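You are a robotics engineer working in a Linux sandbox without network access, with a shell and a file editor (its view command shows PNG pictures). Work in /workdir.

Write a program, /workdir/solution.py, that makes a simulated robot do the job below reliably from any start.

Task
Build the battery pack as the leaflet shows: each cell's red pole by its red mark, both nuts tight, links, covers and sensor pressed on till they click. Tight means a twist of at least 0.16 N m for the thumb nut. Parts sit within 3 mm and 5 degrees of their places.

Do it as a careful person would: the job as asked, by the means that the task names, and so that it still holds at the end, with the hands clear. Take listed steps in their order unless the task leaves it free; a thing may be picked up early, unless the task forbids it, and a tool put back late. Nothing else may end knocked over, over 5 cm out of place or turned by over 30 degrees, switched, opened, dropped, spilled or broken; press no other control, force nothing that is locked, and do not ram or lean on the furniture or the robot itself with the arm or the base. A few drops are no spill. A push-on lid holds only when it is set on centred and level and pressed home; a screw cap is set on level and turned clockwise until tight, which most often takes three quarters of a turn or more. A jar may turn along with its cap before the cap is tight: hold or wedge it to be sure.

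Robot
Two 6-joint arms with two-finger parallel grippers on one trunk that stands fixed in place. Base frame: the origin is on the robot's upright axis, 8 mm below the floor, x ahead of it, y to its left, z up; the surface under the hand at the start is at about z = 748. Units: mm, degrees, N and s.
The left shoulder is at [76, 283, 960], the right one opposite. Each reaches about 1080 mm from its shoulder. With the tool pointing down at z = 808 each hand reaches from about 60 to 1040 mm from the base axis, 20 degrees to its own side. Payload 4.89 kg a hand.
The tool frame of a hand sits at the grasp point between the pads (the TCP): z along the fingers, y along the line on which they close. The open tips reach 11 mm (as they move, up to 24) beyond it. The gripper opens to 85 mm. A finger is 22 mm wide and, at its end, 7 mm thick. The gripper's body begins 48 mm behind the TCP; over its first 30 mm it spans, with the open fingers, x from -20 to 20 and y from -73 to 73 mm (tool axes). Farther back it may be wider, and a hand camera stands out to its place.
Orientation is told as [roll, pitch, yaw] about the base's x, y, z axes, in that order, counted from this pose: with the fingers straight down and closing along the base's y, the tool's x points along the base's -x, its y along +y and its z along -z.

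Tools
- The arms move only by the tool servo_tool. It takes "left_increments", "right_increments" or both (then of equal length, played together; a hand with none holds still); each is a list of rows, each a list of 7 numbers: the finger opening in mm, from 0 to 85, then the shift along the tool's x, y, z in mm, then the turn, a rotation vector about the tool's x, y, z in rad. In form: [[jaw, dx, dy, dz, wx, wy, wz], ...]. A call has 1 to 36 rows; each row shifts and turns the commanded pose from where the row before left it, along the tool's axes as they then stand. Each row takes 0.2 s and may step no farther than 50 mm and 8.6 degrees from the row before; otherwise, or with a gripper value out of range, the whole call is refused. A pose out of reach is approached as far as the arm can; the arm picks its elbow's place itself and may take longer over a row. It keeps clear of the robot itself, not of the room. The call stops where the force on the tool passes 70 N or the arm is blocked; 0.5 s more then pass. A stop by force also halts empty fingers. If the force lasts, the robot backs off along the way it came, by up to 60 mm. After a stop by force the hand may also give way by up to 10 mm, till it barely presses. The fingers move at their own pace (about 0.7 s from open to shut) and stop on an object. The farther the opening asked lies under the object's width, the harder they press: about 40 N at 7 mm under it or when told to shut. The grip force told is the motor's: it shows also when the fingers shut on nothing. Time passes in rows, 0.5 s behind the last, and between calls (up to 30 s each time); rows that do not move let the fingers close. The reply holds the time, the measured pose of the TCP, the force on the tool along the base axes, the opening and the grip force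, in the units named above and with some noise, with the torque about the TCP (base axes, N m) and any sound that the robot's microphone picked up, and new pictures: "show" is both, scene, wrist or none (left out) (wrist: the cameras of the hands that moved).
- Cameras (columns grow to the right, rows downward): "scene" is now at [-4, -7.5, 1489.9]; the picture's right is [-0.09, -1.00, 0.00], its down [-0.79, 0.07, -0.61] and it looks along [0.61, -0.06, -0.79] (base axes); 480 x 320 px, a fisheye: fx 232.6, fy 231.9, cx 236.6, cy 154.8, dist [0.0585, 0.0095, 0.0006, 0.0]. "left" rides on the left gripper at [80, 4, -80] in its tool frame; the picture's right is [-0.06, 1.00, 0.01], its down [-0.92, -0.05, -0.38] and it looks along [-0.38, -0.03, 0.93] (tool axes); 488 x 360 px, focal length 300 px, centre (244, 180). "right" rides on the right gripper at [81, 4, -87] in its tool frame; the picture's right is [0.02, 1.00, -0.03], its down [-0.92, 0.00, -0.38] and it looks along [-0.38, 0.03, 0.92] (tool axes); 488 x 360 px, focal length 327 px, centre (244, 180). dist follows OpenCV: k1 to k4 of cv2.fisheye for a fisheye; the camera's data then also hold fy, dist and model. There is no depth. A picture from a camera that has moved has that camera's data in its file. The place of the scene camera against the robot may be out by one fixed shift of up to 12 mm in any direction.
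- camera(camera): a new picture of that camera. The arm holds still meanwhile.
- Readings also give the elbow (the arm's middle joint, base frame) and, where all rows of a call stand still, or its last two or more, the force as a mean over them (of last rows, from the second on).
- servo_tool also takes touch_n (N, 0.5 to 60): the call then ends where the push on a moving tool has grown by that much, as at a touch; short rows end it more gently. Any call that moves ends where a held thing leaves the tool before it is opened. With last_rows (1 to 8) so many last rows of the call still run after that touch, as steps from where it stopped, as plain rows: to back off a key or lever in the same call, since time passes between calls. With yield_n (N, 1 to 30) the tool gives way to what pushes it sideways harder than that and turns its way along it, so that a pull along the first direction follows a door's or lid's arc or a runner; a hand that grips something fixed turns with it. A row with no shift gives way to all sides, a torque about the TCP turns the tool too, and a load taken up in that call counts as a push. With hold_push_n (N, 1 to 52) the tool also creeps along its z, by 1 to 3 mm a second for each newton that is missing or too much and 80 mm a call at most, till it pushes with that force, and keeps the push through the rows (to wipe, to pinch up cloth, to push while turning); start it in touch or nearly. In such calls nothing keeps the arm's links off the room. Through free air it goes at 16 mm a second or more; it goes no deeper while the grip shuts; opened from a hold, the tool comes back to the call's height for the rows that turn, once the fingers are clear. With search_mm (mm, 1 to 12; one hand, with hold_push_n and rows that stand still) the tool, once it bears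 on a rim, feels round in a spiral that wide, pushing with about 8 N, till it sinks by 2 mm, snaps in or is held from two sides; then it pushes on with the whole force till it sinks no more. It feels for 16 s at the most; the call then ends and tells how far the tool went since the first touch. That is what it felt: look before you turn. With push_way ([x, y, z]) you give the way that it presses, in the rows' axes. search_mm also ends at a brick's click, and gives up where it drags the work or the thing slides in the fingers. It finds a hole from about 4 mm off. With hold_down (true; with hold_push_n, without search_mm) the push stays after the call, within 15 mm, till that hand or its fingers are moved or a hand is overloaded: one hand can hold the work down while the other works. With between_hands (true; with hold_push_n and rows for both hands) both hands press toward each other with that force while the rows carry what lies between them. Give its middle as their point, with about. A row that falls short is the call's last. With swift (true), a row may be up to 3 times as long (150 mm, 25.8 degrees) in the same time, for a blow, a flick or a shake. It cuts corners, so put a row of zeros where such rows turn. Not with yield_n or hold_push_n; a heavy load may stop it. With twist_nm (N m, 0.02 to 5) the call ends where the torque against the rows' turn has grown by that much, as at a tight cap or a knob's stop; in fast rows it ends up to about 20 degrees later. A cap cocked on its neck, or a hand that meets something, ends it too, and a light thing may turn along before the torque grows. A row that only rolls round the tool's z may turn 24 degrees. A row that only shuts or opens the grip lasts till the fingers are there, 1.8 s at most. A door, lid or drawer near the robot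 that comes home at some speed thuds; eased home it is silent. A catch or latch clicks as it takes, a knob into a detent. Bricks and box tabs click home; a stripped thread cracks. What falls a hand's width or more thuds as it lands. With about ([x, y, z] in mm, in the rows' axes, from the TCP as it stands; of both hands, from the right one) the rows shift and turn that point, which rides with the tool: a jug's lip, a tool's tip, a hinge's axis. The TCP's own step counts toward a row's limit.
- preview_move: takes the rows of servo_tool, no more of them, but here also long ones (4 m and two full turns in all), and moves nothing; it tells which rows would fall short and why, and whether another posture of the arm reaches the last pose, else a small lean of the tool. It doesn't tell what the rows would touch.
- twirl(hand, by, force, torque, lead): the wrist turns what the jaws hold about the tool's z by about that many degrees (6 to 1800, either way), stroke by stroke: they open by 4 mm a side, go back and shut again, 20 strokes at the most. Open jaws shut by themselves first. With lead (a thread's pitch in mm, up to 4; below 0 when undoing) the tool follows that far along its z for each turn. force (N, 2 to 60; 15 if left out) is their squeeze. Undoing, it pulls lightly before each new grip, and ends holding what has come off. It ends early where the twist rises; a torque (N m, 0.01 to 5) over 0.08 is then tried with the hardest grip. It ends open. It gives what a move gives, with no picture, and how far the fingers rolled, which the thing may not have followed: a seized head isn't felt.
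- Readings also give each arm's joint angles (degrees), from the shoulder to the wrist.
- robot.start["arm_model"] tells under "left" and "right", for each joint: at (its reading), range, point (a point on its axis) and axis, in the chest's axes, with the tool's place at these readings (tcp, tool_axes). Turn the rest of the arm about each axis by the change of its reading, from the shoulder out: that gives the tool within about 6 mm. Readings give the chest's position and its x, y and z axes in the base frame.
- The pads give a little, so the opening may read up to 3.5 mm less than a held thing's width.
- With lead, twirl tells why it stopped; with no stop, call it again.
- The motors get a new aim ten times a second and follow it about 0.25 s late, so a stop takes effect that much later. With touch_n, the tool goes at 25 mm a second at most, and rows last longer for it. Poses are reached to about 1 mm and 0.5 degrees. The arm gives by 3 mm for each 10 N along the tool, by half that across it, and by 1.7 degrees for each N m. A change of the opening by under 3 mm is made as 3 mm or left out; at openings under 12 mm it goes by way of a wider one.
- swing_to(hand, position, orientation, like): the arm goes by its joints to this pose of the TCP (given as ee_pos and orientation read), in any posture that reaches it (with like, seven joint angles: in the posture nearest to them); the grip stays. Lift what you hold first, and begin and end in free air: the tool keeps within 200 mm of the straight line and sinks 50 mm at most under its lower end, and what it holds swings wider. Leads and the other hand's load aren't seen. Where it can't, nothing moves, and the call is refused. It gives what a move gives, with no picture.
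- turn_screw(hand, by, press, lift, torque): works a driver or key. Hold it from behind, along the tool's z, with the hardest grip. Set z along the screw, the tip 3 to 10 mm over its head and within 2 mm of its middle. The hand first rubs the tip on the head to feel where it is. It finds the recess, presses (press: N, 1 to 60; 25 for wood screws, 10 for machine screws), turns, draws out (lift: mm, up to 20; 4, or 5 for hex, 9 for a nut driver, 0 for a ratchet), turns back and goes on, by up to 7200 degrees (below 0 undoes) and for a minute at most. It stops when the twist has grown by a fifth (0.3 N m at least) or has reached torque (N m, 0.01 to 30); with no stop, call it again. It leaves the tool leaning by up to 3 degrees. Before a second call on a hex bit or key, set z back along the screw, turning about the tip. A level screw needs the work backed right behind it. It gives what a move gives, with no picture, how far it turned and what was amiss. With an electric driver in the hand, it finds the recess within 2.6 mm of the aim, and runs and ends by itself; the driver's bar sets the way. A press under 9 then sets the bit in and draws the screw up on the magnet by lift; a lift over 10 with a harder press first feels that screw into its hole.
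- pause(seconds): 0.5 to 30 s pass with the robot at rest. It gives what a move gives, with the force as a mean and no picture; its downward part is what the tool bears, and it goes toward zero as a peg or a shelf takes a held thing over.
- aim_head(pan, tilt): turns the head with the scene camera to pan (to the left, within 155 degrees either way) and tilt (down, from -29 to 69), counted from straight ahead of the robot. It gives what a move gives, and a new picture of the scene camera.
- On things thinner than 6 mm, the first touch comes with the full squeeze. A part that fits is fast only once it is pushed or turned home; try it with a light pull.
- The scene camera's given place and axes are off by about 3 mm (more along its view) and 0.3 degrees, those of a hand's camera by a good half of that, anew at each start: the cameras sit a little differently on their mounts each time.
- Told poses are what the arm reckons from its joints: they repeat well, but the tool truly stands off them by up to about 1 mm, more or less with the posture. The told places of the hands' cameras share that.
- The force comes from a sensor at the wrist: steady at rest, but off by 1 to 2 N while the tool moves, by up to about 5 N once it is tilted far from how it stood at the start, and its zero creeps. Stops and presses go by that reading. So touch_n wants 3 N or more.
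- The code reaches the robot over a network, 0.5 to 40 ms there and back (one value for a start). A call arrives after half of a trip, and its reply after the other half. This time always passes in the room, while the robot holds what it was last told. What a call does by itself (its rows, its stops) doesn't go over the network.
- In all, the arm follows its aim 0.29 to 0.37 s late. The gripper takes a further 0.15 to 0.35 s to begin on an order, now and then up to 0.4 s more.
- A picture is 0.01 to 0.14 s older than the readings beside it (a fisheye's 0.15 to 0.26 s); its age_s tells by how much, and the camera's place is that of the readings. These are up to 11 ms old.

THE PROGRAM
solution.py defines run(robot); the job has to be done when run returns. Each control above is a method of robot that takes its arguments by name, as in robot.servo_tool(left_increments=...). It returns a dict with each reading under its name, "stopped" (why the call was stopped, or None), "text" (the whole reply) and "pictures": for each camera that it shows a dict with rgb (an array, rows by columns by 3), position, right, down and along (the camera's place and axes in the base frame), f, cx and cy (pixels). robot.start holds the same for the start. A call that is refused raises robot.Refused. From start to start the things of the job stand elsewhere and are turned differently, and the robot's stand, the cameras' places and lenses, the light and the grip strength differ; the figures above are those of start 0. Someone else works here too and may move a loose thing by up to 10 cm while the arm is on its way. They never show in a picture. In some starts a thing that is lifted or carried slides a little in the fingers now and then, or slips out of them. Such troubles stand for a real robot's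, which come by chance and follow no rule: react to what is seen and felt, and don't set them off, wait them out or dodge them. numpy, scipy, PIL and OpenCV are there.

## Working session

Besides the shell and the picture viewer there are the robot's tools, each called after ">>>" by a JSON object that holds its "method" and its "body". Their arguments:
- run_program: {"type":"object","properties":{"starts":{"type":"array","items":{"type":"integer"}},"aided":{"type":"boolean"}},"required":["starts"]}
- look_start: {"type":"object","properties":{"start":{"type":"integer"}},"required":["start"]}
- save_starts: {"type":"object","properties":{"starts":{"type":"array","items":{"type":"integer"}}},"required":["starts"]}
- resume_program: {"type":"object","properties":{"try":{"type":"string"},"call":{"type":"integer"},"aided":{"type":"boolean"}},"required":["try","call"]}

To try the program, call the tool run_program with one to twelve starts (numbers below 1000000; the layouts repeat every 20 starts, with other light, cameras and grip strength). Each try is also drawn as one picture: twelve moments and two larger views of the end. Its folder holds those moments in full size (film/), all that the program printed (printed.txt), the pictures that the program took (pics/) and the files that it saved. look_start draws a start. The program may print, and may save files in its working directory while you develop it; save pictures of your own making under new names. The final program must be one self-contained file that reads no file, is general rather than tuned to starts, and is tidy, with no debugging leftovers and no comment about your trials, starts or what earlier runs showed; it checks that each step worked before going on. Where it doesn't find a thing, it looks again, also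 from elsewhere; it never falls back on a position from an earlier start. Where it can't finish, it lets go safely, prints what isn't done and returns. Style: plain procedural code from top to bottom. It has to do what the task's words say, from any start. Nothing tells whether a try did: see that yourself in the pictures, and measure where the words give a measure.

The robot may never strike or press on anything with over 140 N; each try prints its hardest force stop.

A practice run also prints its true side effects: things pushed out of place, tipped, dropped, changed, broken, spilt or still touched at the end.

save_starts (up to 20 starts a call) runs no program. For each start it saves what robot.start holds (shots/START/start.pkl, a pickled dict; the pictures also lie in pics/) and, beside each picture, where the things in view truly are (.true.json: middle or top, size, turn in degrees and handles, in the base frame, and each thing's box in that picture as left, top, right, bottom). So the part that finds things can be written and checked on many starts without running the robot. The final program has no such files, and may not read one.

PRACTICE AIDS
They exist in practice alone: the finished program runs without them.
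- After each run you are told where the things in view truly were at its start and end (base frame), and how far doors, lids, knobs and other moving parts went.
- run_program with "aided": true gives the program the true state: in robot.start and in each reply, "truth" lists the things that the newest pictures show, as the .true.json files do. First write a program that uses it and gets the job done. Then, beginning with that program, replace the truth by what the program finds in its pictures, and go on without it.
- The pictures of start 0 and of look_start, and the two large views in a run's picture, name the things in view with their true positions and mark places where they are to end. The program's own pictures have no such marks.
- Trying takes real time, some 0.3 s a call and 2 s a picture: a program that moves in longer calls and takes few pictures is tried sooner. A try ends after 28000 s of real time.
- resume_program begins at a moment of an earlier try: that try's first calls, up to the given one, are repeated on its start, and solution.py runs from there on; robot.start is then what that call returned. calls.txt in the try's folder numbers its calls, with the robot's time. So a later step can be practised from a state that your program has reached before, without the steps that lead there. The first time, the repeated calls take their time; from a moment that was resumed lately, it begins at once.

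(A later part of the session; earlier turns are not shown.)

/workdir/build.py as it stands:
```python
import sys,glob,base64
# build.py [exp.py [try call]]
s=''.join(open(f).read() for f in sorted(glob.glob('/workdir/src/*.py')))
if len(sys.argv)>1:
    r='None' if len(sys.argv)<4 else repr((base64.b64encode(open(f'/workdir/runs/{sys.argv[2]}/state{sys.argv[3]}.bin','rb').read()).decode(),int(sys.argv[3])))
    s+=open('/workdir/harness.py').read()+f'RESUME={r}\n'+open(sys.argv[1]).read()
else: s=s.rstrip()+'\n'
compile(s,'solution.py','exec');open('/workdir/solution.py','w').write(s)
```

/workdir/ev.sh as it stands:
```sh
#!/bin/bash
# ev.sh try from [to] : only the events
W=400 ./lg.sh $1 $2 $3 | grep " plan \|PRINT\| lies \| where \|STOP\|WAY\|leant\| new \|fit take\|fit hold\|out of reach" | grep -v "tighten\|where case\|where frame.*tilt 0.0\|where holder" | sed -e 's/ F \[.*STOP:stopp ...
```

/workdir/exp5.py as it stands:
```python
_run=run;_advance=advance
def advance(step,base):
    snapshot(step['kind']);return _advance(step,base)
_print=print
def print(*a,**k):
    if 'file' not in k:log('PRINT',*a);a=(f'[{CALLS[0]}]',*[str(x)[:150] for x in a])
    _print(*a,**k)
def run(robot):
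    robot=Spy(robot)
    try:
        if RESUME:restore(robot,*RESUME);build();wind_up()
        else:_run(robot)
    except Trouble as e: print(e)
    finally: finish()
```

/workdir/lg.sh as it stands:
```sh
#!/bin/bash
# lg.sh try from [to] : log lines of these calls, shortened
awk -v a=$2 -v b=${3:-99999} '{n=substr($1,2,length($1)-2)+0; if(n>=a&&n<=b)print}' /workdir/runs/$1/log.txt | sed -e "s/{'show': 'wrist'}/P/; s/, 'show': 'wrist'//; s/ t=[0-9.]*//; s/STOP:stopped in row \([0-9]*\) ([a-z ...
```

```bash
cd /workdir && ./ev.sh 041_start216 588 625 | cut -c1-130; python build.py exp5.py 040_start213 350; cat t18.out | cut -c1-200
```

```text
[588] PRINT sensor: the fingers met something on their way to it
[590] where sensor 0.85 at [ 674.47 -258.78 752.83] yaw 145.5 tilt 90.0
[590] plan sensor left lean 34 fuss 0 cost 293 holder [764.8 17.28 758.86]
[592] lies red cover 0.94 lead 0.78 at [ 694.43 -252.26 754.41] z axis [0.95 0.32 0. ]
[593] fit take red cover 0.90 at [ 694.64 -252.19 754.42] yaw 108.7 tilt 90.0
[597] fit hold red cover 0.78 at [ 510.36 -102.54 784.95]
[603] where sensor 0.78 at [ 674.28 -258.76 752.59] yaw 145.5 tilt 90.0
[603] plan sensor right lean 56 fuss 0 cost 269 holder [764.8 17.28 758.86]
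[606] fit take sensor 0.98 at [ 674.34 -259.18 752.59] yaw 145.5 tilt 90.0
[610] fit hold sensor 0.80 at [765.17 16.63 793.97]
[616] where sensor 0.93 at [765.19 16.82 758.81] yaw -161.1 tilt 0.0
[616] plan sensor right lean 0 fuss 0 cost 1 frame [644.12 59.3 832.4 ]
[620] fit take sensor 0.80 at [765.19 17.1 758.81] yaw -161.1 tilt 0.0
[625] fit hold sensor 0.37 at [644.22 58.86 866.82]
219 cel 1.67 0.77 bar 2.47 1.45 fra 1.99 0.92 lin 2.35 0.97 nut 2.38 0.00 hol 2.75 2.08 sen 1.91 0.68 red 2.40 0.43 bla 2.28 1.49 WRONG []
218 cel 1.89 0.80 bar 2.62 1.48 fra 2.03 0.99 lin 2.51 1.19 nut 2.57 0.00 hol 2.89 2.13 sen 2.49 0.89 red 2.47 0.00 bla 2.44 1.45 WRONG []
216 cel 1.97 0.69 bar 2.43 1.64 fra 2.04 0.99 lin 2.44 0.63 nut 2.44 0.00 hol 2.87 2.12 sen 2.45 0.92 red 2.41 0.68 bla 2.41 1.43 WRONG []
213 cel 1.87 0.64 bar 2.57 1.73 fra 2.02 1.03 lin 2.40 0.66 nut 2.23 0.00 hol 2.78 2.05 sen 2.47 1.25 red 2.55 0.77 bla 2.43 1.49 WRONG []
210 cel 1.84 0.75 bar 2.50 1.52 fra 2.02 1.09 lin 2.41 1.11 nut 2.49 0.00 hol 2.79 2.04 sen 2.21 0.00 red 2.30 0.75 bla 2.36 1.59 WRONG []
207 cel 1.55 0.72 bar 2.38 1.44 fra 1.92 0.98 lin 2.43 1.10 nut 2.29 0.78 hol 2.78 2.06 sen 2.17 1.13 red 2.29 1.25 bla 2.31 1.55 WRONG []
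204 cel 1.56 0.62 bar 2.05 1.34 fra 2.00 0.91 lin 2.33 1.17 nut 2.32 0.00 hol 2.71 2.03 sen 1.58 0.82 red 1.85 0.58 bla 2.26 1.57 WRONG []
202 cel 1.73 0.72 bar 2.50 1.37 fra 1.83 0.96 lin 2.41 0.59 nut 2.48 0.00 hol 2.78 2.06 sen 2.47 1.44 red 2.34 1.15 bla 2.19 1.49 WRONG []
155 cel 1.54 0.57 bar 2.48 1.60 fra 2.01 1.10 lin 2.40 0.66 nut 2.43 0.00 hol 2.88 1.92 sen 2.52 0.00 red 2.49 0.34 bla 2.47 1.51 WRONG []
159 cel 1.57 0.68 bar 2.32 1.47 fra 1.92 0.95 lin 2.33 1.15 nut 1.84 0.00 hol 2.86 2.12 sen 1.92 1.14 red 1.68 0.44 bla 2.28 1.43 WRONG []
152 cel 1.87 0.70 bar 2.43 1.45 fra 2.00 0.99 lin 2.26 0.00 nut 2.32 0.00 hol 2.57 1.98 sen 2.39 0.00 red 2.34 0.65 bla 2.08 1.42 WRONG []
149 cel 1.94 0.68 bar 2.30 1.48 fra 1.85 0.94 lin 2.26 1.02 nut 2.44 0.00 hol 2.69 1.36 sen 1.98 0.77 red 2.33 0.67 bla 2.17 1.49 WRONG []
148 cel 2.09 0.58 bar 2.28 1.28 fra 1.46 0.94 lin 2.39 1.50 nut 1.58 0.52 hol 2.96 1.84 sen 2.03 0.91 red 2.41 1.03 bla 2.23 1.40 WRONG []
143 cel 1.73 0.82 bar 2.28 1.13 fra 1.96 1.03 lin 2.40 0.64 nut 2.31 0.40 hol 2.72 1.84 sen 2.25 0.00 red 2.41 0.00 bla 2.29 1.23 WRONG []
140 cel 1.53 0.59 bar 2.59 1.70 fra 1.95 1.10 lin 2.26 0.00 nut 2.28 0.00 hol 2.66 1.96 sen 2.02 0.00 red 2.29 0.74 bla 2.25 1.56 WRONG []
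137 cel 1.57 0.76 bar 2.57 1.62 fra 1.84 1.05 lin 2.29 0.60 nut 2.50 0.00 hol 2.84 2.16 sen 2.25 0.84 red 2.23 0.00 bla 2.37 1.52 WRONG []
134 cel 1.85 0.59 bar 2.67 1.63 fra 1.98 0.93 lin 2.45 0.68 nut 2.47 0.79 hol 2.80 1.81 sen 2.32 0.70 red 2.49 0.00 bla 2.38 1.56 WRONG []
131 cel 1.84 0.60 bar 2.70 1.44 fra 1.98 1.08 lin 2.35 0.47 nut 2.15 0.00 hol 2.81 1.99 sen 2.26 1.07 red 2.45 0.00 bla 2.35 1.43 WRONG []
127 cel 1.43 0.65 bar 2.36 1.28 fra 1.57 0.98 lin 2.02 0.80 nut 1.78 0.79 hol 2.14 1.80 sen 1.84 0.90 red 1.94 1.53 bla 1.39 1.32 WRONG []
126 cel 1.63 0.62 bar 2.25 1.30 fra 1.68 0.95 lin 2.09 1.09 nut 2.06 0.00 hol 1.83 1.70 sen 2.08 1.05 red 2.09 1.18 bla 1.97 1.59 WRONG []
124 cel 1.93 0.65 bar 2.54 1.50 fra 2.08 0.92 lin 2.44 0.98 nut 2.63 0.00 hol 2.80 1.97 sen 2.72 0.86 red 1.94 0.49 bla 2.39 1.60 WRONG []
125 cel 1.95 0.67 bar 2.64 1.77 fra 1.98 0.93 lin 2.49 0.00 nut 2.12 0.00 hol 2.77 2.11 sen 2.25 1.16 red 2.54 0.59 bla 2.32 1.56 WRONG []
121 cel 1.62 0.68 bar 2.33 1.49 fra 1.92 1.00 lin 2.37 0.00 nut 2.31 0.00 hol 2.75 2.09 sen 2.40 0.84 red 2.46 0.59 bla 2.20 1.44 WRONG []
122 cel 1.37 0.72 bar 2.22 1.16 fra 1.82 0.98 lin 2.32 0.66 nut 2.38 0.00 hol 2.71 2.01 sen 2.49 1.06 red 2.32 0.85 bla 2.25 1.44 WRONG []
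113 cel 1.72 0.65 bar 2.59 1.68 fra 1.92 1.08 lin 2.38 1.05 nut 2.42 0.00 hol 2.73 2.08 sen 2.51 0.82 red 2.37 1.49 bla 2.38 1.46 WRONG []
120 cel 1.84 0.85 bar 2.51 1.68 fra 1.98 1.12 lin 2.37 1.25 nut 2.36 0.00 hol 2.89 2.10 sen 2.21 1.08 red 2.29 0.62 bla 2.39 1.58 WRONG []
110 cel 1.79 0.70 bar 2.32 1.48 fra 1.80 1.03 lin 2.35 0.00 nut 1.87 0.00 hol 2.71 2.02 sen 1.25 0.00 red 1.90 0.66 bla 2.11 1.33 WRONG []
109 cel 1.88 0.61 bar 2.41 1.55 fra 1.92 0.94 lin 2.22 1.08 nut 2.06 0.00 hol 2.74 1.38 sen 1.78 0.95 red 2.07 0.48 bla 2.29 1.58 WRONG []
108 cel 1.96 0.57 bar 2.25 1.28 fra 1.61 0.90 lin 1.87 0.97 nut 1.58 0.00 hol 2.54 1.77 sen 1.36 0.00 red 2.47 1.12 bla 2.12 1.38 WRONG []
106 cel 1.56 0.75 bar 2.34 1.23 fra 1.97 1.08 lin 2.35 1.07 nut 2.42 0.00 hol 2.19 1.92 sen 1.94 0.90 red 2.05 1.48 bla 2.23 1.51 WRONG []
105 cel 2.01 0.76 bar 2.57 2.05 fra 2.00 1.04 lin 2.48 0.52 nut 2.37 0.00 hol 2.86 2.16 sen 2.46 0.00 red 2.41 0.00 bla 2.36 1.44 WRONG []
103 cel 1.62 0.66 bar 2.54 1.23 fra 1.90 0.93 lin 2.39 0.70 nut 2.25 0.46 hol 2.60 1.69 sen 2.37 0.00 red 2.44 0.00 bla 2.29 1.31 WRONG []
101 cel 1.52 0.74 bar 2.27 1.34 fra 1.97 1.09 lin 2.33 0.94 nut 2.45 0.00 hol 2.83 2.03 sen 2.04 0.00 red 2.31 0.72 bla 2.20 1.50 WRONG []
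39 cel 1.72 0.56 bar 2.49 1.37 fra 1.99 0.95 lin 2.33 1.14 nut 2.62 0.00 hol 2.61 2.06 sen 2.54 1.13 red 2.55 0.44 bla 2.18 1.55 WRONG []
38 cel 1.94 0.64 bar 2.66 1.77 fra 2.03 0.87 lin 2.47 0.55 nut 2.47 0.00 hol 2.99 2.19 sen 2.51 0.00 red 2.50 0.30 bla 2.48 1.59 WRONG []
37 cel 1.65 0.77 bar 2.57 1.53 fra 1.91 1.07 lin 2.44 1.44 nut 2.53 0.00 hol 2.61 2.09 sen 2.53 0.98 red 2.40 1.19 bla 2.39 1.57 WRONG []
36 cel 1.98 0.74 bar 2.45 1.56 fra 1.96 1.17 lin 2.39 0.68 nut 2.51 0.00 hol 2.92 1.81 sen 2.65 0.74 red 2.61 1.05 bla 2.41 1.41 WRONG []
35 cel 1.76 0.77 bar 2.52 1.39 fra 2.02 0.98 lin 2.41 0.00 nut 2.41 0.00 hol 2.87 1.95 sen 2.06 1.32 red 2.36 0.41 bla 2.40 1.42 WRONG []
34 cel 1.68 0.68 bar 2.47 1.44 fra 1.94 0.89 lin 2.46 0.81 nut 2.52 0.73 hol 2.57 1.74 sen 2.45 0.00 red 2.47 1.32 bla 2.29 1.46 WRONG []
32 cel 1.77 0.67 bar 2.38 1.24 fra 2.04 1.11 lin 2.38 1.41 nut 2.45 0.00 hol 2.77 2.11 sen 2.41 1.47 red 2.53 1.88 bla 2.34 1.66 WRONG []
31 cel 1.67 0.75 bar 2.56 1.36 fra 1.98 1.04 lin 2.14 0.44 nut 1.55 0.00 hol 2.94 2.07 sen 2.07 0.00 red 2.44 0.00 bla 2.38 1.42 WRONG []
30 cel 1.70 0.87 bar 2.46 1.51 fra 1.87 1.06 lin 2.38 0.00 nut 2.45 0.00 hol 2.64 2.09 sen 1.97 0.00 red 2.33 0.54 bla 2.13 1.38 WRONG []
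29 cel 1.93 0.69 bar 2.43 1.63 fra 1.93 0.94 lin 2.28 1.18 nut 2.17 0.00 hol 2.78 1.28 sen 2.06 1.06 red 1.79 0.49 bla 2.31 1.40 WRONG []
28 cel 2.00 0.57 bar 2.36 1.22 fra 1.51 0.90 lin 2.33 1.46 nut 1.92 0.00 hol 2.85 1.73 sen 2.35 0.65 red 2.25 1.08 bla 2.25 1.45 WRONG []
27 cel 1.55 0.86 bar 2.38 1.54 fra 2.02 0.97 lin 2.37 1.01 nut 2.07 0.92 hol 2.82 2.05 sen 1.89 0.92 red 2.52 1.11 bla 2.33 1.56 WRONG []
24 cel 1.66 0.60 bar 2.50 1.26 fra 1.76 0.92 lin 2.29 0.00 nut 1.81 0.00 hol 2.62 2.02 sen 1.95 0.00 red 2.09 0.65 bla 2.02 1.30 WRONG []
23 cel 1.82 0.75 bar 2.16 1.41 fra 1.97 1.01 lin 2.44 0.00 nut 2.44 0.00 hol 2.84 1.97 sen 2.26 0.00 red 2.46 0.00 bla 2.36 1.34 WRONG []
22 cel 1.98 0.62 bar 2.53 1.40 fra 1.94 0.96 lin 2.38 0.00 nut 2.42 0.00 hol 2.87 2.02 sen 2.63 0.55 red 2.48 0.00 bla 2.45 1.55 WRONG []
20 cel 1.89 0.65 bar 2.41 1.56 fra 1.98 1.09 lin 2.35 1.14 nut 2.56 0.00 hol 2.59 1.93 sen 2.31 1.47 red 2.01 0.77 bla 2.37 1.57 WRONG []
19 cel 1.78 0.69 bar 2.54 1.58 fra 1.92 0.94 lin 2.34 1.00 nut 2.20 0.00 hol 2.69 2.08 sen 2.10 0.71 red 2.41 0.52 bla 2.20 1.38 WRONG []
15 cel 1.66 0.56 bar 2.59 1.42 fra 1.99 1.05 lin 2.38 0.00 nut 2.03 0.00 hol 2.66 1.86 sen 2.34 0.00 red 2.17 0.00 bla 2.18 1.45 WRONG []
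14 cel 1.49 0.81 bar 2.67 1.49 fra 1.95 0.93 lin 2.42 1.24 nut 2.34 0.73 hol 2.83 1.89 sen 2.14 0.92 red 2.13 0.00 bla 2.24 1.38 WRONG []
13 cel 1.82 0.72 bar 2.57 1.48 fra 1.99 1.20 lin 2.41 1.54 nut 2.32 0.00 hol 2.86 2.10 sen 2.60 1.30 red 2.39 1.92 bla 2.48 1.63 WRONG []
12 cel 1.99 0.64 bar 2.41 1.37 fra 2.06 0.98 lin 2.39 0.88 nut 2.35 0.00 hol 2.80 2.06 sen 2.34 1.12 red 2.13 0.62 bla 2.23 1.45 WRONG []
11 cel 1.85 0.63 bar 2.45 1.29 fra 1.99 1.11 lin 2.46 0.00 nut 2.33 0.00 hol 2.51 1.90 sen 2.63 1.29 red 2.46 0.00 bla 2.21 1.22 WRONG []
10 cel 1.67 0.64 bar 2.30 1.51 fra 1.94 1.08 lin 2.32 0.75 nut 1.87 0.00 hol 2.67 2.02 sen 1.68 0.94 red 2.45 1.76 bla 2.21 1.60 WRONG []
9 cel 1.63 0.83 bar 2.45 1.42 fra 1.97 0.94 lin 2.32 1.21 nut 2.52 0.00 hol 2.58 1.29 sen 1.94 0.94 red 2.51 1.11 bla 2.12 1.49 WRONG []
8 cel 1.92 0.62 bar 2.41 1.35 fra 1.59 0.92 lin 2.40 1.27 nut 2.02 0.00 hol 2.59 1.73 sen 2.31 0.92 red 2.58 1.18 bla 1.94 1.51 WRONG []
```

>>> {"method": "resume_program", "body": {"try": "040_start213", "call": 350, "aided": true}}

```text
start 213: the program ran to its end; ended at 2612 s after 274 calls; force stops 0; side effects: none; picture: runs/042_start213/film.png
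truly, at the start (base frame, mm): prismatic cell middle [641.0, 166.0, 780.0], turned -21.0 degrees; prismatic cell middle [855.0, 46.0, 780.0], turned 101.0 degrees; prismatic cell middle [615.0, 287.0, 780.0], turned -102.0 degrees; prismatic cell middle [666.0, 349.0, 780.0], turned 7.0 degrees; heat barrier middle [800.0, 289.0, 771.0], turned -92.0 degrees; heat barrier middle [799.0, 245.0, 771.0], turned -92.0 degrees; heat barrier middle [797.0, 200.0, 771.0], turned -92.0 degrees; top frame middle [576.0, -227.0, 738.0], turned -95.0 degrees; thumb nut middle [690.0, -191.0, 742.0], turned 113.0 degrees; thumb nut middle [795.0, -315.0, 742.0], turned -93.0 degrees; cell link middle [838.0, -214.0, 742.0], turned -42.0 degrees; cell link middle [790.0, -223.0, 742.0], turned -94.0 degrees; cell link middle [650.0, -474.0, 742.0], turned -29.0 degrees; pole cover middle [723.0, -298.0, 743.0], turned -86.0 degrees; pole cover middle [682.0, -411.0, 743.0], turned -105.0 degrees; temperature sensor middle [829.0, -33.0, 741.0], turned -137.0 degrees
truly, at the end (base frame, mm): prismatic cell middle [683.0, -48.0, 784.0], turned -92.0 degrees; prismatic cell middle [686.0, 15.0, 784.0], turned -92.0 degrees; prismatic cell middle [684.0, -17.0, 784.0], turned 88.0 degrees; prismatic cell middle [682.0, -80.0, 784.0], turned 88.0 degrees; heat barrier middle [683.0, -64.0, 776.0], turned -92.0 degrees; heat barrier middle [684.0, -32.0, 776.0], turned -92.0 degrees; heat barrier middle [685.0, -1.0, 776.0], turned -92.0 degrees; top frame middle [685.0, -32.0, 817.0], turned -92.0 degrees; thumb nut middle [687.0, 48.0, 828.0], turned 172.0 degrees; thumb nut middle [682.0, -113.0, 828.0], turned 107.0 degrees; cell link middle [700.0, -65.0, 829.0], turned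 88.0 degrees; cell link middle [702.0, -1.0, 829.0], turned 88.0 degrees; cell link middle [669.0, -32.0, 829.0], turned 88.0 degrees; pole cover middle [671.0, 16.0, 831.0], turned 7.0 degrees; pole cover middle [667.0, -79.0, 831.0], turned -156.0 degrees; temperature sensor middle [701.0, -33.0, 829.0], turned 148.0 degrees
[624] the pack is built
```

```bash
cd /workdir && export OMP_NUM_THREADS=1 OPENBLAS_NUM_THREADS=1; wc -l t18.out; grep -v "WRONG \[\]" t18.out; tail -n +56 t18.out | cut -c1-150; ./ev.sh 042_start213 350 385 | cut -c1-130; for r in 035_start127 037_start126 040_start202; do W=200 ./lg.sh $r 0 45 | grep "fit \|new hol\|new black" | cut -c1-190; done
```

```text
66 t18.out
10 cel 1.67 0.64 bar 2.30 1.51 fra 1.94 1.08 lin 2.32 0.75 nut 1.87 0.00 hol 2.67 2.02 sen 1.68 0.94 red 2.45 1.76 bla 2.21 1.60 WRONG []
9 cel 1.63 0.83 bar 2.45 1.42 fra 1.97 0.94 lin 2.32 1.21 nut 2.52 0.00 hol 2.58 1.29 sen 1.94 0.94 red 2.51 1.11 bla 2.12 1.49 WRONG []
8 cel 1.92 0.62 bar 2.41 1.35 fra 1.59 0.92 lin 2.40 1.27 nut 2.02 0.00 hol 2.59 1.73 sen 2.31 0.92 red 2.58 1.18 bla 1.94 1.51 WRONG []
7 cel 1.59 0.61 bar 2.13 1.37 fra 1.80 0.98 lin 2.33 0.74 nut 2.29 0.73 hol 2.83 2.01 sen 2.15 0.60 red 2.33 0.46 bla 2.11 1.33 WRONG []
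6 cel 1.52 0.87 bar 2.36 1.37 fra 1.95 1.08 lin 2.29 1.12 nut 2.50 0.00 hol 2.15 1.91 sen 2.13 0.89 red 2.03 0.66 bla 2.30 1.49 WRONG []
5 cel 1.81 0.63 bar 2.61 1.74 fra 1.97 1.04 lin 2.40 1.17 nut 2.46 0.00 hol 2.72 2.13 sen 1.98 0.92 red 2.31 1.42 bla 2.12 1.48 WRONG []
4 cel 1.84 0.65 bar 2.44 1.69 fra 2.08 0.95 lin 2.43 0.85 nut 2.37 0.00 hol 2.89 2.02 sen 2.50 0.92 red 1.77 0.00 bla 2.43 1.63 WRONG []
3 cel 1.79 0.81 bar 2.53 1.42 fra 2.02 1.08 lin 2.49 0.00 nut 2.53 0.37 hol 2.94 1.94 sen 2.50 1.34 red 2.50 0.56 bla 2.45 1.54 WRONG []
2 cel 1.86 0.84 bar 2.51 1.59 fra 1.93 0.92 lin 2.30 0.86 nut 2.22 0.42 hol 2.81 1.99 sen 2.54 0.49 red 2.35 1.14 bla 2.32 1.47 WRONG []
1 cel 1.98 0.76 bar 2.35 1.38 fra 2.00 0.97 lin 2.32 0.00 nut 2.42 0.00 hol 2.87 2.09 sen 2.42 0.00 red 2.56 0.73 bla 2.29 1.49 WRONG []
0 cel 1.71 0.71 bar 2.52 1.59 fra 1.97 1.03 lin 2.30 1.28 nut 1.90 0.00 hol 2.71 1.97 sen 1.71 1.09 red 2.35 0.73 bla 2.24 1.40 WRONG []
[355] new nut [ 720 -286 748]2.21
[357] lies nut 0.69 lead 0.33 at [ 714.72 -289.29 740.13] z axis [0.71 0.25 0.65]
[357] plan nut right lean 18 fuss 39 cost 304 table [567.38 -32.5 748.96]
[358] fit take nut 0.88 at [ 714.73 -289.44 740.13] yaw 99.2 tilt 49.1
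[363] fit hold nut 0.54 at [567.74 -32.43 779.58]
[369] where nut 0.77 at [565.92 -33.07 745.56] yaw -103.0 tilt 89.9
[369] plan nut right lean 56 fuss 0 cost 128 table [560. -32.5 734.28]
[370] fit take nut 0.72 at [565.72 -33.08 745.55] yaw -103.0 tilt 89.9
[374] fit hold nut 0.70 at [560.18 -30.84 764.3 ]
[380] where nut 0.92 at [560.71 -34.26 734.84] yaw 163.7 tilt 0.2
[380] plan nut right lean 0 fuss 0 cost 0 frame [ 682.71 -112.31 820.84]
[383] fit take nut 0.83 at [560.92 -34.49 734.85] yaw 163.7 tilt 0.2
[24] fit find_case case on_edge 0.53 moved [-3.03 1.6 6.79] [ 0. 0. -1.81] at [669.02 71.86 731.5 ] yaw -86.4 tilt 0.0
[24] fit fit_camera_seat case on_edge 0.79 moved [-0.68 0.72 1.13] [ 0. 0. -0.28] at [668.34 72.59 732.63] yaw -86.6 tilt 0.0
[24] fit fit_camera_seat case on_edge 0.69 moved [ 4.12 -1.35 0.19] [ 0. 0. -0.01] at [672.46 71.23 732.83] yaw -86.7 tilt 0.0
[24] new holder [807 29 736]2.15 [ 676 -261 740]1.79 [ 669 -145 736]1.62 [ 672 -200 736]1.49
[24] new black cover [ 859 -252 739]1.39 [911 80 748]1.23 [ 649 -269 742]1.19 [ 705 -265 740]1.11
[30] fit fit_camera_seat case on_edge 0.89 moved [-0.57 -2.59 -0.78] [0. 0. 0.1] at [671.89 68.64 732.05] yaw -86.6 tilt 0.0
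[38] fit fit_camera_seat case on_edge 0.81 moved [-0.96 0.35 0.66] [ 0. 0. -0.21] at [670.93 68.99 732.71] yaw -86.8 tilt 0.0
[42] fit take frame on_edge 0.83 moved [ 0.09 -0.27 0.12] [-0. 0. -0.06] at [ 539.2 -161.56 732.04] yaw -51.1 tilt 0.3
[24] fit find_case case on_edge 0.54 moved [ 1.16 -0.76 -1.5 ] [ 0. 0. -0.7] at [735.35 -2.64 739.3 ] yaw -93.4 tilt 0.0
[24] fit fit_camera_seat case on_edge 0.90 moved [-2.47 1.19 4.52] [ 0. 0. -0.56] at [732.88 -1.46 743.82] yaw -94.0 tilt 0.0
[24] fit fit_camera_seat case on_edge 0.84 moved [-0.4 -2.89 1.59] [0. 0. 0.19] at [732.48 -4.35 745.41] yaw -93.8 tilt 0.0
[24] new holder [ 693 -331 751]1.81 [ 702 -215 748]1.70 [862 -46 750]1.55 [ 698 -274 747]1.44
[24] new black cover [ 885 -241 751]1.97 [ 699 -246 750]1.15 [ 665 -335 755]1.14 [ 731 -209 749]1.07
[30] fit fit_camera_seat case on_edge 0.84 moved [-0.3 1.78 1.76] [0. 0. 0.02] at [732.17 -2.57 747.17] yaw -93.8 tilt 0.0
[37] fit fit_camera_seat case on_edge 0.88 moved [0.31 1.71 0.7 ] [ 0. 0. -0.23] at [732.49 -0.86 747.87] yaw -94.0 tilt 0.0
[43] fit take barrier on_edge 0.66 moved [ 0. -0.19 0. ] [ 0. 0. -0.05] at [854.28 229.21 751.24] yaw -94.0 tilt 2.3
[24] fit find_case case on_edge 0.55 moved [-0.59 -0.21 -5.08] [ 0. 0. -0.21] at [639.67 -8.31 743.53] yaw -84.3 tilt 0.0
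[24] fit fit_camera_seat case on_edge 0.91 moved [0.02 0.96 1.32] [0. 0. 0.09] at [639.69 -7.35 744.84] yaw -84.2 tilt 0.0
[24] fit fit_camera_seat case on_edge 0.86 moved [ 0.28 -0.19 1.59] [0. 0. 0.06] at [639.97 -7.53 746.43] yaw -84.1 tilt 0.0
[24] new holder [779 -43 753]2.78 [ 658 -335 753]2.06 [ 646 -221 750]1.89 [ 653 -279 748]1.60
[24] new black cover [ 753 -290 754]2.19 [ 650 -252 749]1.49 [ 655 -297 749]1.37 [ 674 -210 753]1.28
[31] fit fit_camera_seat case on_edge 0.87 moved [-0.38 0.85 -0.06] [ 0. 0. -0.02] at [639.59 -6.68 746.37] yaw -84.1 tilt 0.0
[39] fit fit_camera_seat case on_edge 0.88 moved [-0.16 0.21 0.75] [ 0. 0. -0.09] at [639.43 -6.47 747.13] yaw -84.2 tilt 0.0
[44] fit take barrier on_edge 0.83 moved [-0.2 0.07 -0. ] [-0. -0. -0.02] at [719.57 238.38 750.65] yaw 95.8 tilt 0.1
```

```bash
cd /workdir && ls && wc -l src/* && cat build.py && cat exp5.py | head -80
```

```text
bar.pkl
build.py
dev.py
dev_run1.py
dev_survey.py
e.py
ed.py
ev.sh
exp1.py
exp2.py
exp3.py
exp4.py
exp5.py
exp6.py
exp7.py
exp8.py
fake.py
fits.py
geo.py
harness.py
holds.pkl
holds.py
lg.sh
lib0.py
m1.pkl
m1.py
m2.py
meas.py
mock.py
mont.py
pics
raw.py
room.py
runs
sheet.py
shots
solution.py
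src
src_v1
src_v2
src_v3
src_v4
src_v5
src_v6
st.py
start0
surveys
sv.py
t1.py
t10.py
t11.py
t12.py
t13.py
t14.py
t15.py
t16.py
t17.py
t18.out
t18.py
t19.py
t2.py
t20.py
t21.py
t22.py
t23.py
t24.py
t25.pkl
t25.py
t26.py
t27.py
t28.py
t29.pkl
t29.py
t3.py
t30.py
t31.py
t32.py
t33.py
t4.py
t5.py
t6.py
t7.py
t8.py
t9.py
tr.py
tt.py
v
vs.py
vw.py
why.py
  211 src/10_motion.py
   82 src/20_view.py
  201 src/30_shapes.py
  198 src/40_fit.py
  162 src/50_find.py
  131 src/55_room.py
  147 src/60_travel.py
   78 src/65_survey.py
  248 src/70_plan.py
  305 src/80_handle.py
   61 src/85_search.py
  153 src/90_main.py
 1977 total
import sys,glob,base64
# build.py [exp.py [try call]]
s=''.join(open(f).read() for f in sorted(glob.glob('/workdir/src/*.py')))
if len(sys.argv)>1:
    r='None' if len(sys.argv)<4 else repr((base64.b64encode(open(f'/workdir/runs/{sys.argv[2]}/state{sys.argv[3]}.bin','rb').read()).decode(),int(sys.argv[3])))
    s+=open('/workdir/harness.py').read()+f'RESUME={r}\n'+open(sys.argv[1]).read()
else: s=s.rstrip()+'\n'
compile(s,'solution.py','exec');open('/workdir/solution.py','w').write(s)
_run=run;_advance=advance
def advance(step,base):
    snapshot(step['kind']);return _advance(step,base)
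_print=print
def print(*a,**k):
    if 'file' not in k:log('PRINT',*a);a=(f'[{CALLS[0]}]',*[str(x)[:150] for x in a])
    _print(*a,**k)
def run(robot):
    robot=Spy(robot)
    try:
        if RESUME:restore(robot,*RESUME);build();wind_up()
        else:_run(robot)
    except Trouble as e: print(e)
    finally: finish()
```

```bash
cd /workdir && cat src/65_survey.py
```

```text
# ---------------------------------------------------------------- getting to know the workplace

STATIONS = [((330, 250, 750), (680, 0)), ((300, 70, 720), (620, 420)), ((420, 160, 770), (800, 250)),
            ((440, 300, 690), (520, 480)), ((500, 45, 730), (450, 250)), ((560, 220, 680), (800, 450)),
            ((620, 110, 650), (850, 50)), ((660, 270, 590), (560, 330)), ((730, 50, 560), (700, 420)),
            ((790, 180, 490), (850, 220))]


def begin(robot):
    nothing = cKDTree(np.zeros((0, 3)))
    STATE.update(robot=robot, table=745.0, scale=1.0, middle=0.0, side_room=1000.0, safe_level=0.0,
                 parts=[], tall=nothing, low=nothing, margin=TALL_MARGINS[0], working=None, clicked=False, failed=[])
    STATE.update(steps=leaflet_steps(), dice=np.random.default_rng(0))
    for hand in HANDS:
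        STATE[hand] = {"arm": arm_dimensions(robot.start, hand), "jaw": 85, "mount_error": np.eye(4), "load": None}
    note(robot.start)
    for hand in HANDS:
        side = STATE[hand]
        side["aim"], side["mount"] = side["pose"], inverse(side["pose"]) @ side["view"]["told"]
    play({hand: straight(STATE[hand]["aim"], raised(STATE[hand]["aim"], STATE["table"] + 420 - STATE[hand]["aim"][2, 3]))
          for hand in HANDS})
    for hand in HANDS:
        park(hand)
    STATE["side_room"] = 530.0


def survey(offset=0):
    """Pictures of the whole table from high up, each from another place."""
    views = []
    for hand, sign in zip(HANDS, (1, -1)):
        for eye, target in STATIONS:
            views += look_from(hand, [np.multiply(eye, (1, sign, 1)) + (-offset - back, 0, STATE["table"]) for back in (0, 40, 80)],
                               (target[0], sign * target[1] + STATE["middle"], STATE["table"] + 100))
        STATE[hand]["table_colour"] = table_colour([view for view in views if view["hand"] == hand])
    return views


def fit_camera_seat(hand, views, doubt, reaches):
    """Finds how the camera truly sits on its hand from pictures of the case."""
    case = STATE["case"]
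    case["pose"], on_edge = fit_edges("case", case["pose"], [view for view in views if view["hand"] == hand], doubt,
                                      STATE["parts"][1:], reaches=reaches, scale_doubt=0.01, mount_doubt=2.0)
    STATE["table"] = case["pose"][2, 3]
    return on_edge


def take_stock():
    """Finds the case, the parts and whatever else stands on the table."""
    for offset in (0, 30, 60):
        views = survey(offset)
        pose, on_edge = find_case(views)
        if on_edge > SEEN:
            break
    else:
        raise Trouble("the case is not to be seen")
    STATE["case"] = {"kind": "case", "pose": pose, "fitted": True}
    STATE.update(parts=[STATE["case"]], middle=pose[1, 3], side_room=680.0)
    for hand in HANDS:
        fit_camera_seat(hand, views, (2, 2, 2, 0, 0, 1), (3, 2))
    tall, low = tall_things(views), low_things(views)
    for kind, count in KIT.items():
        if kind not in ("cell", "barrier"):
            chart_room(tall, low)
        found = new_parts(kind, views, *WORK_AREA)[:count]
        STATE["parts"] += found + [{"kind": "rack", "pose": moved_to(part["pose"], [*centre_of(part)[:2], STATE["table"]])}
                                   for part in found if kind == "barrier"]
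    chart_room(tall, low)
    STATE["first views"], STATE["stock"] = views, [dict(part) for part in STATE["parts"]]
    STATE["bench"] = cv2.convexHull(np.array([centre_of(part)[:2] for part in STATE["parts"]], np.float32))


def calibrate(hand):
    middle, yaw = apply(STATE["case"]["pose"], (0, 0, 50)), heading(STATE["case"]["pose"][:, 0])
    ways = [(yaw + turn, slant) for turn, slant in ((-90, 25), (-90, 50), (0, 25), (90, 25), (90, 50), (180, 25))]
    views = look_round(hand, middle, 220, sorted(ways, key=lambda way: way[0] % 360))
    fit_camera_seat(hand, views, (3, 3, 3, 0, 0, 1), (7, 4, 2.5, 2))
```

```bash
cd /workdir && cat src/50_find.py src/85_search.py
```

```text
# ---------------------------------------------------------------- finding the parts

WORK_AREA = (250, -850), (1200, 850)
KIT = {"cell": 4, "barrier": 3, "frame": 1, "link": 3, "nut": 2, "holder": 1, "sensor": 1,
       "red cover": 1, "black cover": 1}


def on_table(kind, turn):
    """The pose of a part that rests on the table, turned this way."""
    return shift(z=STATE["table"] - apply(turn, corners_of(kind))[:, 2].min()) @ turn


def turned_copies(poses, key, point, step):
    """The poses turned about the upright in steps, with a point of the part over a point of the table."""
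    turned = [spin(z=yaw) @ pose for pose in poses for yaw in range(0, 360, step)]
    return np.array([shift(*(point - apply(pose, key))[:2]) @ pose for pose in turned])


def find_case(views):
    """Finds the case, and by it the height of the table and the size of the parts."""
    grid = level_grid(*WORK_AREA, 5, STATE["table"] + 30)
    found = []
    for point in colour_peaks("grey", views, [grid], 25, 0.15, 8):
        poses = turned_copies([shift(z=STATE["table"])], np.zeros(3), point, 10)
        poses = np.concatenate([poses @ shift(x=offset) for offset in range(-70, 71, 10)])
        found.append(best_pose("case", poses, views, (9, 9, 10, 0, 0, 5), 10))
    if not found:
        return None, 0.0
    pose = max(found, key=lambda item: item[1])[0]
    both = np.array([pose @ shift(x=bays * PITCH) @ spin(z=yaw) for bays in (-2, 0, 2) for yaw in (0, 180)])
    pose = both[np.argmax(likeness("case", both, views))]
    pose, on_edge = fit_edges("case", pose, views, (5, 5, 8, 0, 0, 3), reaches=(4, 3, 2), scale_doubt=0.03)
    return pose, on_edge


def candidates(kind, model, views, low, high, fallen):
    """Everything unknown in this stretch of the table that looks like such a part, the likeliest first.

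    A fallen part is also looked for on its other sides, leaning, and on top of other things.
    """
    shape, size = SHAPES[model], np.median(np.ptp(corners_of(kind), axis=0))
    poses = [on_table(kind, rest) for rest in shape["rests"]]
    colour, key, blur = shape["colour"], middle_of(kind), min(size / 3, 12)
    if "key" in shape and (kind == "frame" or not fallen):
        colour, key, blur = shape["key"]
        key, poses = np.multiply(key, STATE["scale"]), poses[:3 if fallen else 1]
    level = np.mean([apply(pose, key)[2] for pose in poses[:3]])
    grids = [level_grid(low, high, 2, level + height) for height in (range(0, 100, 12) if fallen else shape.get("feet", [0]))]
    searches = [(poses, (5, 5, 1 + 4 * fallen, 0, 0, 10), 8, 0)]
    if fallen or kind == "frame":
        leaning = [raised(poses[0], 10) @ spin(x=lean) for lean in (-20, 0, 20) if kind == "frame"]
        searches.append((poses + leaning, (7, 7, 7, 8, 8, 8), 14, 0.06))
    found = []
    for point in colour_peaks(colour, views, grids, blur, 0.04, 40 if model == "racked barrier" else 16):
        for starts, play_room, rounds, oddness in searches:
            tried = raised(turned_copies(starts, key, point, 6 if kind == "frame" else 10), point[2] - level)
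            if likeness(model, tried, views).max() > 0.25:
                pose, score = best_pose(model, tried, views, play_room, rounds)
                found.append({"kind": kind, "pose": pose, "score": score - oddness, "sure": kind in LAID_IN and not fallen})
    distinct, others = [], [other for other in STATE["parts"] if not (fallen and has_gone(other, views))]
    for part in sorted(found, key=lambda part: -part["score"]):
        if not mere_print(part, others) and not in_mid_air(part, STATE["parts"]) and all(
                np.linalg.norm(centre_of(part) - centre_of(other)) > 0.55 * size for other in distinct):
            distinct.append(part)
    return distinct


def has_gone(part, views):
    """Whether a small loose part no longer shows at its place."""
    return part["kind"] in (*ROUND, "link") and not part.get("fitted") and likeness(part["kind"], part["pose"][None], views)[0] < 0.3


def mere_print(part, others):
    """Whether what looks like a part lies within one of the others or in a tall thing."""
    kind, middle = part["kind"], centre_of(part)
    for other in others:
        least = 8 if other["kind"] == "frame" and not other.get("fitted") else 0.5 if kind == "barrier" != other["kind"] else 3.5
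        if distance_to_blocks(other, middle) < least:
            return True
    in_case = kind not in LAID_IN and distance_to(STATE["case"], middle + 12 * UP) < 3
    return in_case or STATE["tall"].query_ball_point(middle, 30, return_length=True) > 8


def in_mid_air(part, others):
    """Whether nothing is there that could bear the part."""
    balls = part_balls(part["kind"])
    points = apply(part["pose"], balls[:, :3])
    gaps = [points[:, 2].min() - STATE["table"] - 20] + [distance_to_blocks(other, points).min() for other in others]
    return min(gaps) - balls[0, 3] > 8 or points[:, 2].min() - balls[0, 3] < STATE["table"] - 8


def new_parts(kind, views, low, high, fallen=False):
    """The best candidates, ranked by colours and edges together."""
    models = {("barrier", False): ["racked barrier"], ("frame", True): ["frame", "overturned frame"]}.get((kind, fallen), [kind])
    found = [part for model in models for part in candidates(kind, model, views, low, high, fallen)[:KIT[kind] + 3]]
    for part in found:
        lean = 3 if kind == "frame" or fallen else 0
        part["pose"], on_edge = fit_edges(kind, part["pose"], views, (2, 2, 2, lean, lean, 5), STATE["parts"], reaches=(3, 2))
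        part["score"] += on_edge
    return sorted(found, key=lambda part: -part["score"])


def turned_over(kind, pose):
    """The poses in which a part fills about the same space another way round."""
    turns = [spin(x=180), spin(y=180), spin(z=180)][:3 if kind in LAID_IN else 1]
    turns = {"barrier": [spin(x=90)], "link": [spin(x=90), spin(x=180), spin(x=270)]}.get(kind, turns)
    return [pose @ shift(*middle_of(kind)) @ turn @ shift(*-middle_of(kind)) for turn in turns]


def weighed(kind, pose, views, others, lean, reaches):
    """A pose fitted to the edges, with the share of the outline on them and a score for how likely it is."""
    pose, on_edge = fit_edges(kind, pose, views, (3, 3, 3, lean, lean, 20), others, reaches=reaches, coloured=kind != "barrier")
    part = {"kind": kind, "pose": pose}
    odd = 0.12 * (resting_frame(part)[0][2, 2] < 0.995) + (mere_print(part, others) or in_mid_air(part, others))
    odd += 2 * any(distance_to_blocks(other, centre_of(part)) == 0 for other in others if other["kind"] == kind)
    odd += 0.15 * (kind == "barrier" and abs(pose[2, 1]) > 0.9 and pose[2, 3] > STATE["table"] + 33.5 * STATE["scale"])
    upright = 0.1 * pose[2, 2] - 0.05 * pose[2, 2] ** 2
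    return on_edge + close_likeness(kind, pose, views) + upright - odd, on_edge, pose


def how_it_lies(kind, middle, views, others):
    """Tries a part on each of its sides and each way round near a place, level at first and then leaning.

    Gives the best pose, the share of its outline that lies on edges, and its lead over the best other way up.
    """
    found, slack = [], 8 if kind in LAID_IN else 4
    places = middle + 3.5 * slack * lattice(range(-2, 3), range(-2, 3), 0)
    places = [place for place in places if all(distance_to_blocks(other, place) > 6 for other in others if other["kind"] == kind)]
    for lean in (0, 15):
        for rest in SHAPES[kind]["rests"]:
            poses = np.concatenate([turned_copies([on_table(kind, rest)], middle_of(kind), place, 15) for place in [middle, *places]])
            poses = np.concatenate([poses, raised(poses, max(0, middle[2] - apply(poses[0], middle_of(kind))[2]))])
            pose = best_pose(kind, poses, views, (slack, slack, slack if lean else 1, lean, lean, 10), 14 if lean else 7)[0]
            axes = moved_to(resting_frame({"kind": kind, "pose": pose})[0], apply(pose, middle_of(kind)))
            for yaw in range(0, 180, 90 if kind not in ROUND else 180 if abs(rest[2, 2]) > 0.5 else 45):
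                turned = axes @ spin(z=yaw) @ inverse(axes) @ pose
                if kind in ROUND or np.ptp(likeness(kind, np.array([pose, turned]), views)) < 0.2:
                    found.append(weighed(kind, turned, views, others, lean, (6 + slack / 2, 5, 3, 2)))
        for _, _, pose in sorted(found, key=lambda item: -item[0])[:3]:
            found += [weighed(kind, other, views, others, lean, (4, 2)) for other in turned_over(kind, pose)]
        score, on_edge, pose = max(found, key=lambda item: item[0])
        if on_edge > 0.7:
            break
    agreements = np.array([item[2][:3, 2] @ pose[:3, 2] for item in found])
    rivals = (np.abs(agreements) if kind == "barrier" else agreements) < 0.7
    return pose, on_edge * (score > on_edge), score - np.max([item[0] for item in found], where=rivals, initial=0)


def where_expected(part, views):
    """Fits a part near its known pose, a small correction being likelier than a large one."""
    kind, axes = part["kind"], moved_to(resting_frame(part)[0], centre_of(part))
    sway = (3, 3) if axes[2, 2] < 0.99 or kind == "frame" and not part.get("fitted") else (0, 3 * (kind == "barrier"))
    starts = [(0, (3, 2)), (0, (9, 5, 3, 2))] + [(aside, (4, 3, 2)) for aside in (-6, -3, 3, 6) if kind == "barrier"]
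    fits = [fit_edges(kind, part["pose"] @ shift(x=aside), views, (2, 2, 2, *sway, 3), all_but(part), axes, reaches=reaches)
            for aside, reaches in starts]
    return max(fits, key=lambda fit: fit[1] + 0.02 * (fit is fits[0]))


def all_but(*parts):
    return [known for known in STATE["parts"] if not any(known is part for part in parts)]


# ---------------------------------------------------------------- looking again

def there_from_the_start(part):
    """Whether the first pictures already showed something else of the part's colour at its place."""
    kind, middle = part["kind"], centre_of(part)
    if any(distance_to(known, middle) < 40 for known in STATE["stock"] if known["kind"] in (kind, "case")):
        return False
    patch = level_grid(middle - 4, middle + 5, 4, middle[2])
    return colour_share(SHAPES[kind]["colour"], STATE["first views"], patch)[0].mean() > 0.6


def find_again(part):
    """Looks for a part that is not where it was: near by, in a wider circle, then on the whole table."""
    kind, middle, repeats, checked = part["kind"], np.r_[centre_of(part)[:2], STATE["table"] + 30], STATE["searches"], []
    STATE["parts"] = all_but(part)
    try:
        for reach, enough in ((170, CLEAR), (320, 0.48), (900, SEEN)):
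            ways = [(azimuth + reach + 30 * repeats, 25 + 8 * repeats) for azimuth in range(0, 360, 90) if reach < 900]
            views = look_at(middle, 200 + reach, ways) or survey(20 + 20 * repeats)
            low, high = np.maximum(middle[:2] - reach, WORK_AREA[0]), np.minimum(middle[:2] + reach, WORK_AREA[1])
            likely = [found for found in new_parts(kind, views, low, high, fallen=True)
                      if found["score"] > 0.5 and not (part.get("handled") and there_from_the_start(found))]
            for found in [None, *likely[:3]]:
                if found and all(np.linalg.norm(centre_of(found) - centre_of(other)) > 15 for other in checked):
                    found["score"] = inspect(found)
                    checked.append(found)
                if any(other["score"] > enough for other in checked):
                    return part.update(max(checked, key=lambda other: other["score"]))
    finally:
        STATE["parts"].append(part)
    STATE["searches"] += 1
    raise Trouble("it is not to be seen")


def locate(part):
    enough = SEEN if part["sure"] else CLEAR
    if part.pop("lost", False) or inspect(part) <= enough:
        find_again(part)


def crowds(other, part):
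    points = apply(part["pose"], part_balls(part["kind"])[:, :3])
    return other["kind"] in (*ROUND, "link", "cell") and not other.get("fitted") and distance_to(other, points).min() < 35


def make_room(part):
    """Moves aside a loose part that lies close by; tells whether there is more room now."""
    for other in [other for other in all_but(part) if crowds(other, part)]:
        locate(other)
        if not crowds(other, part):
            return True
        plan = plan_shifting(other)
        if plan["cost"] < IMPOSSIBLE:
            take(other, plan)
            lift(plan["hand"], 30)
            set_down(plan["hand"], plan["goal"])
            let_go(plan["hand"])
            return True
    return False
```

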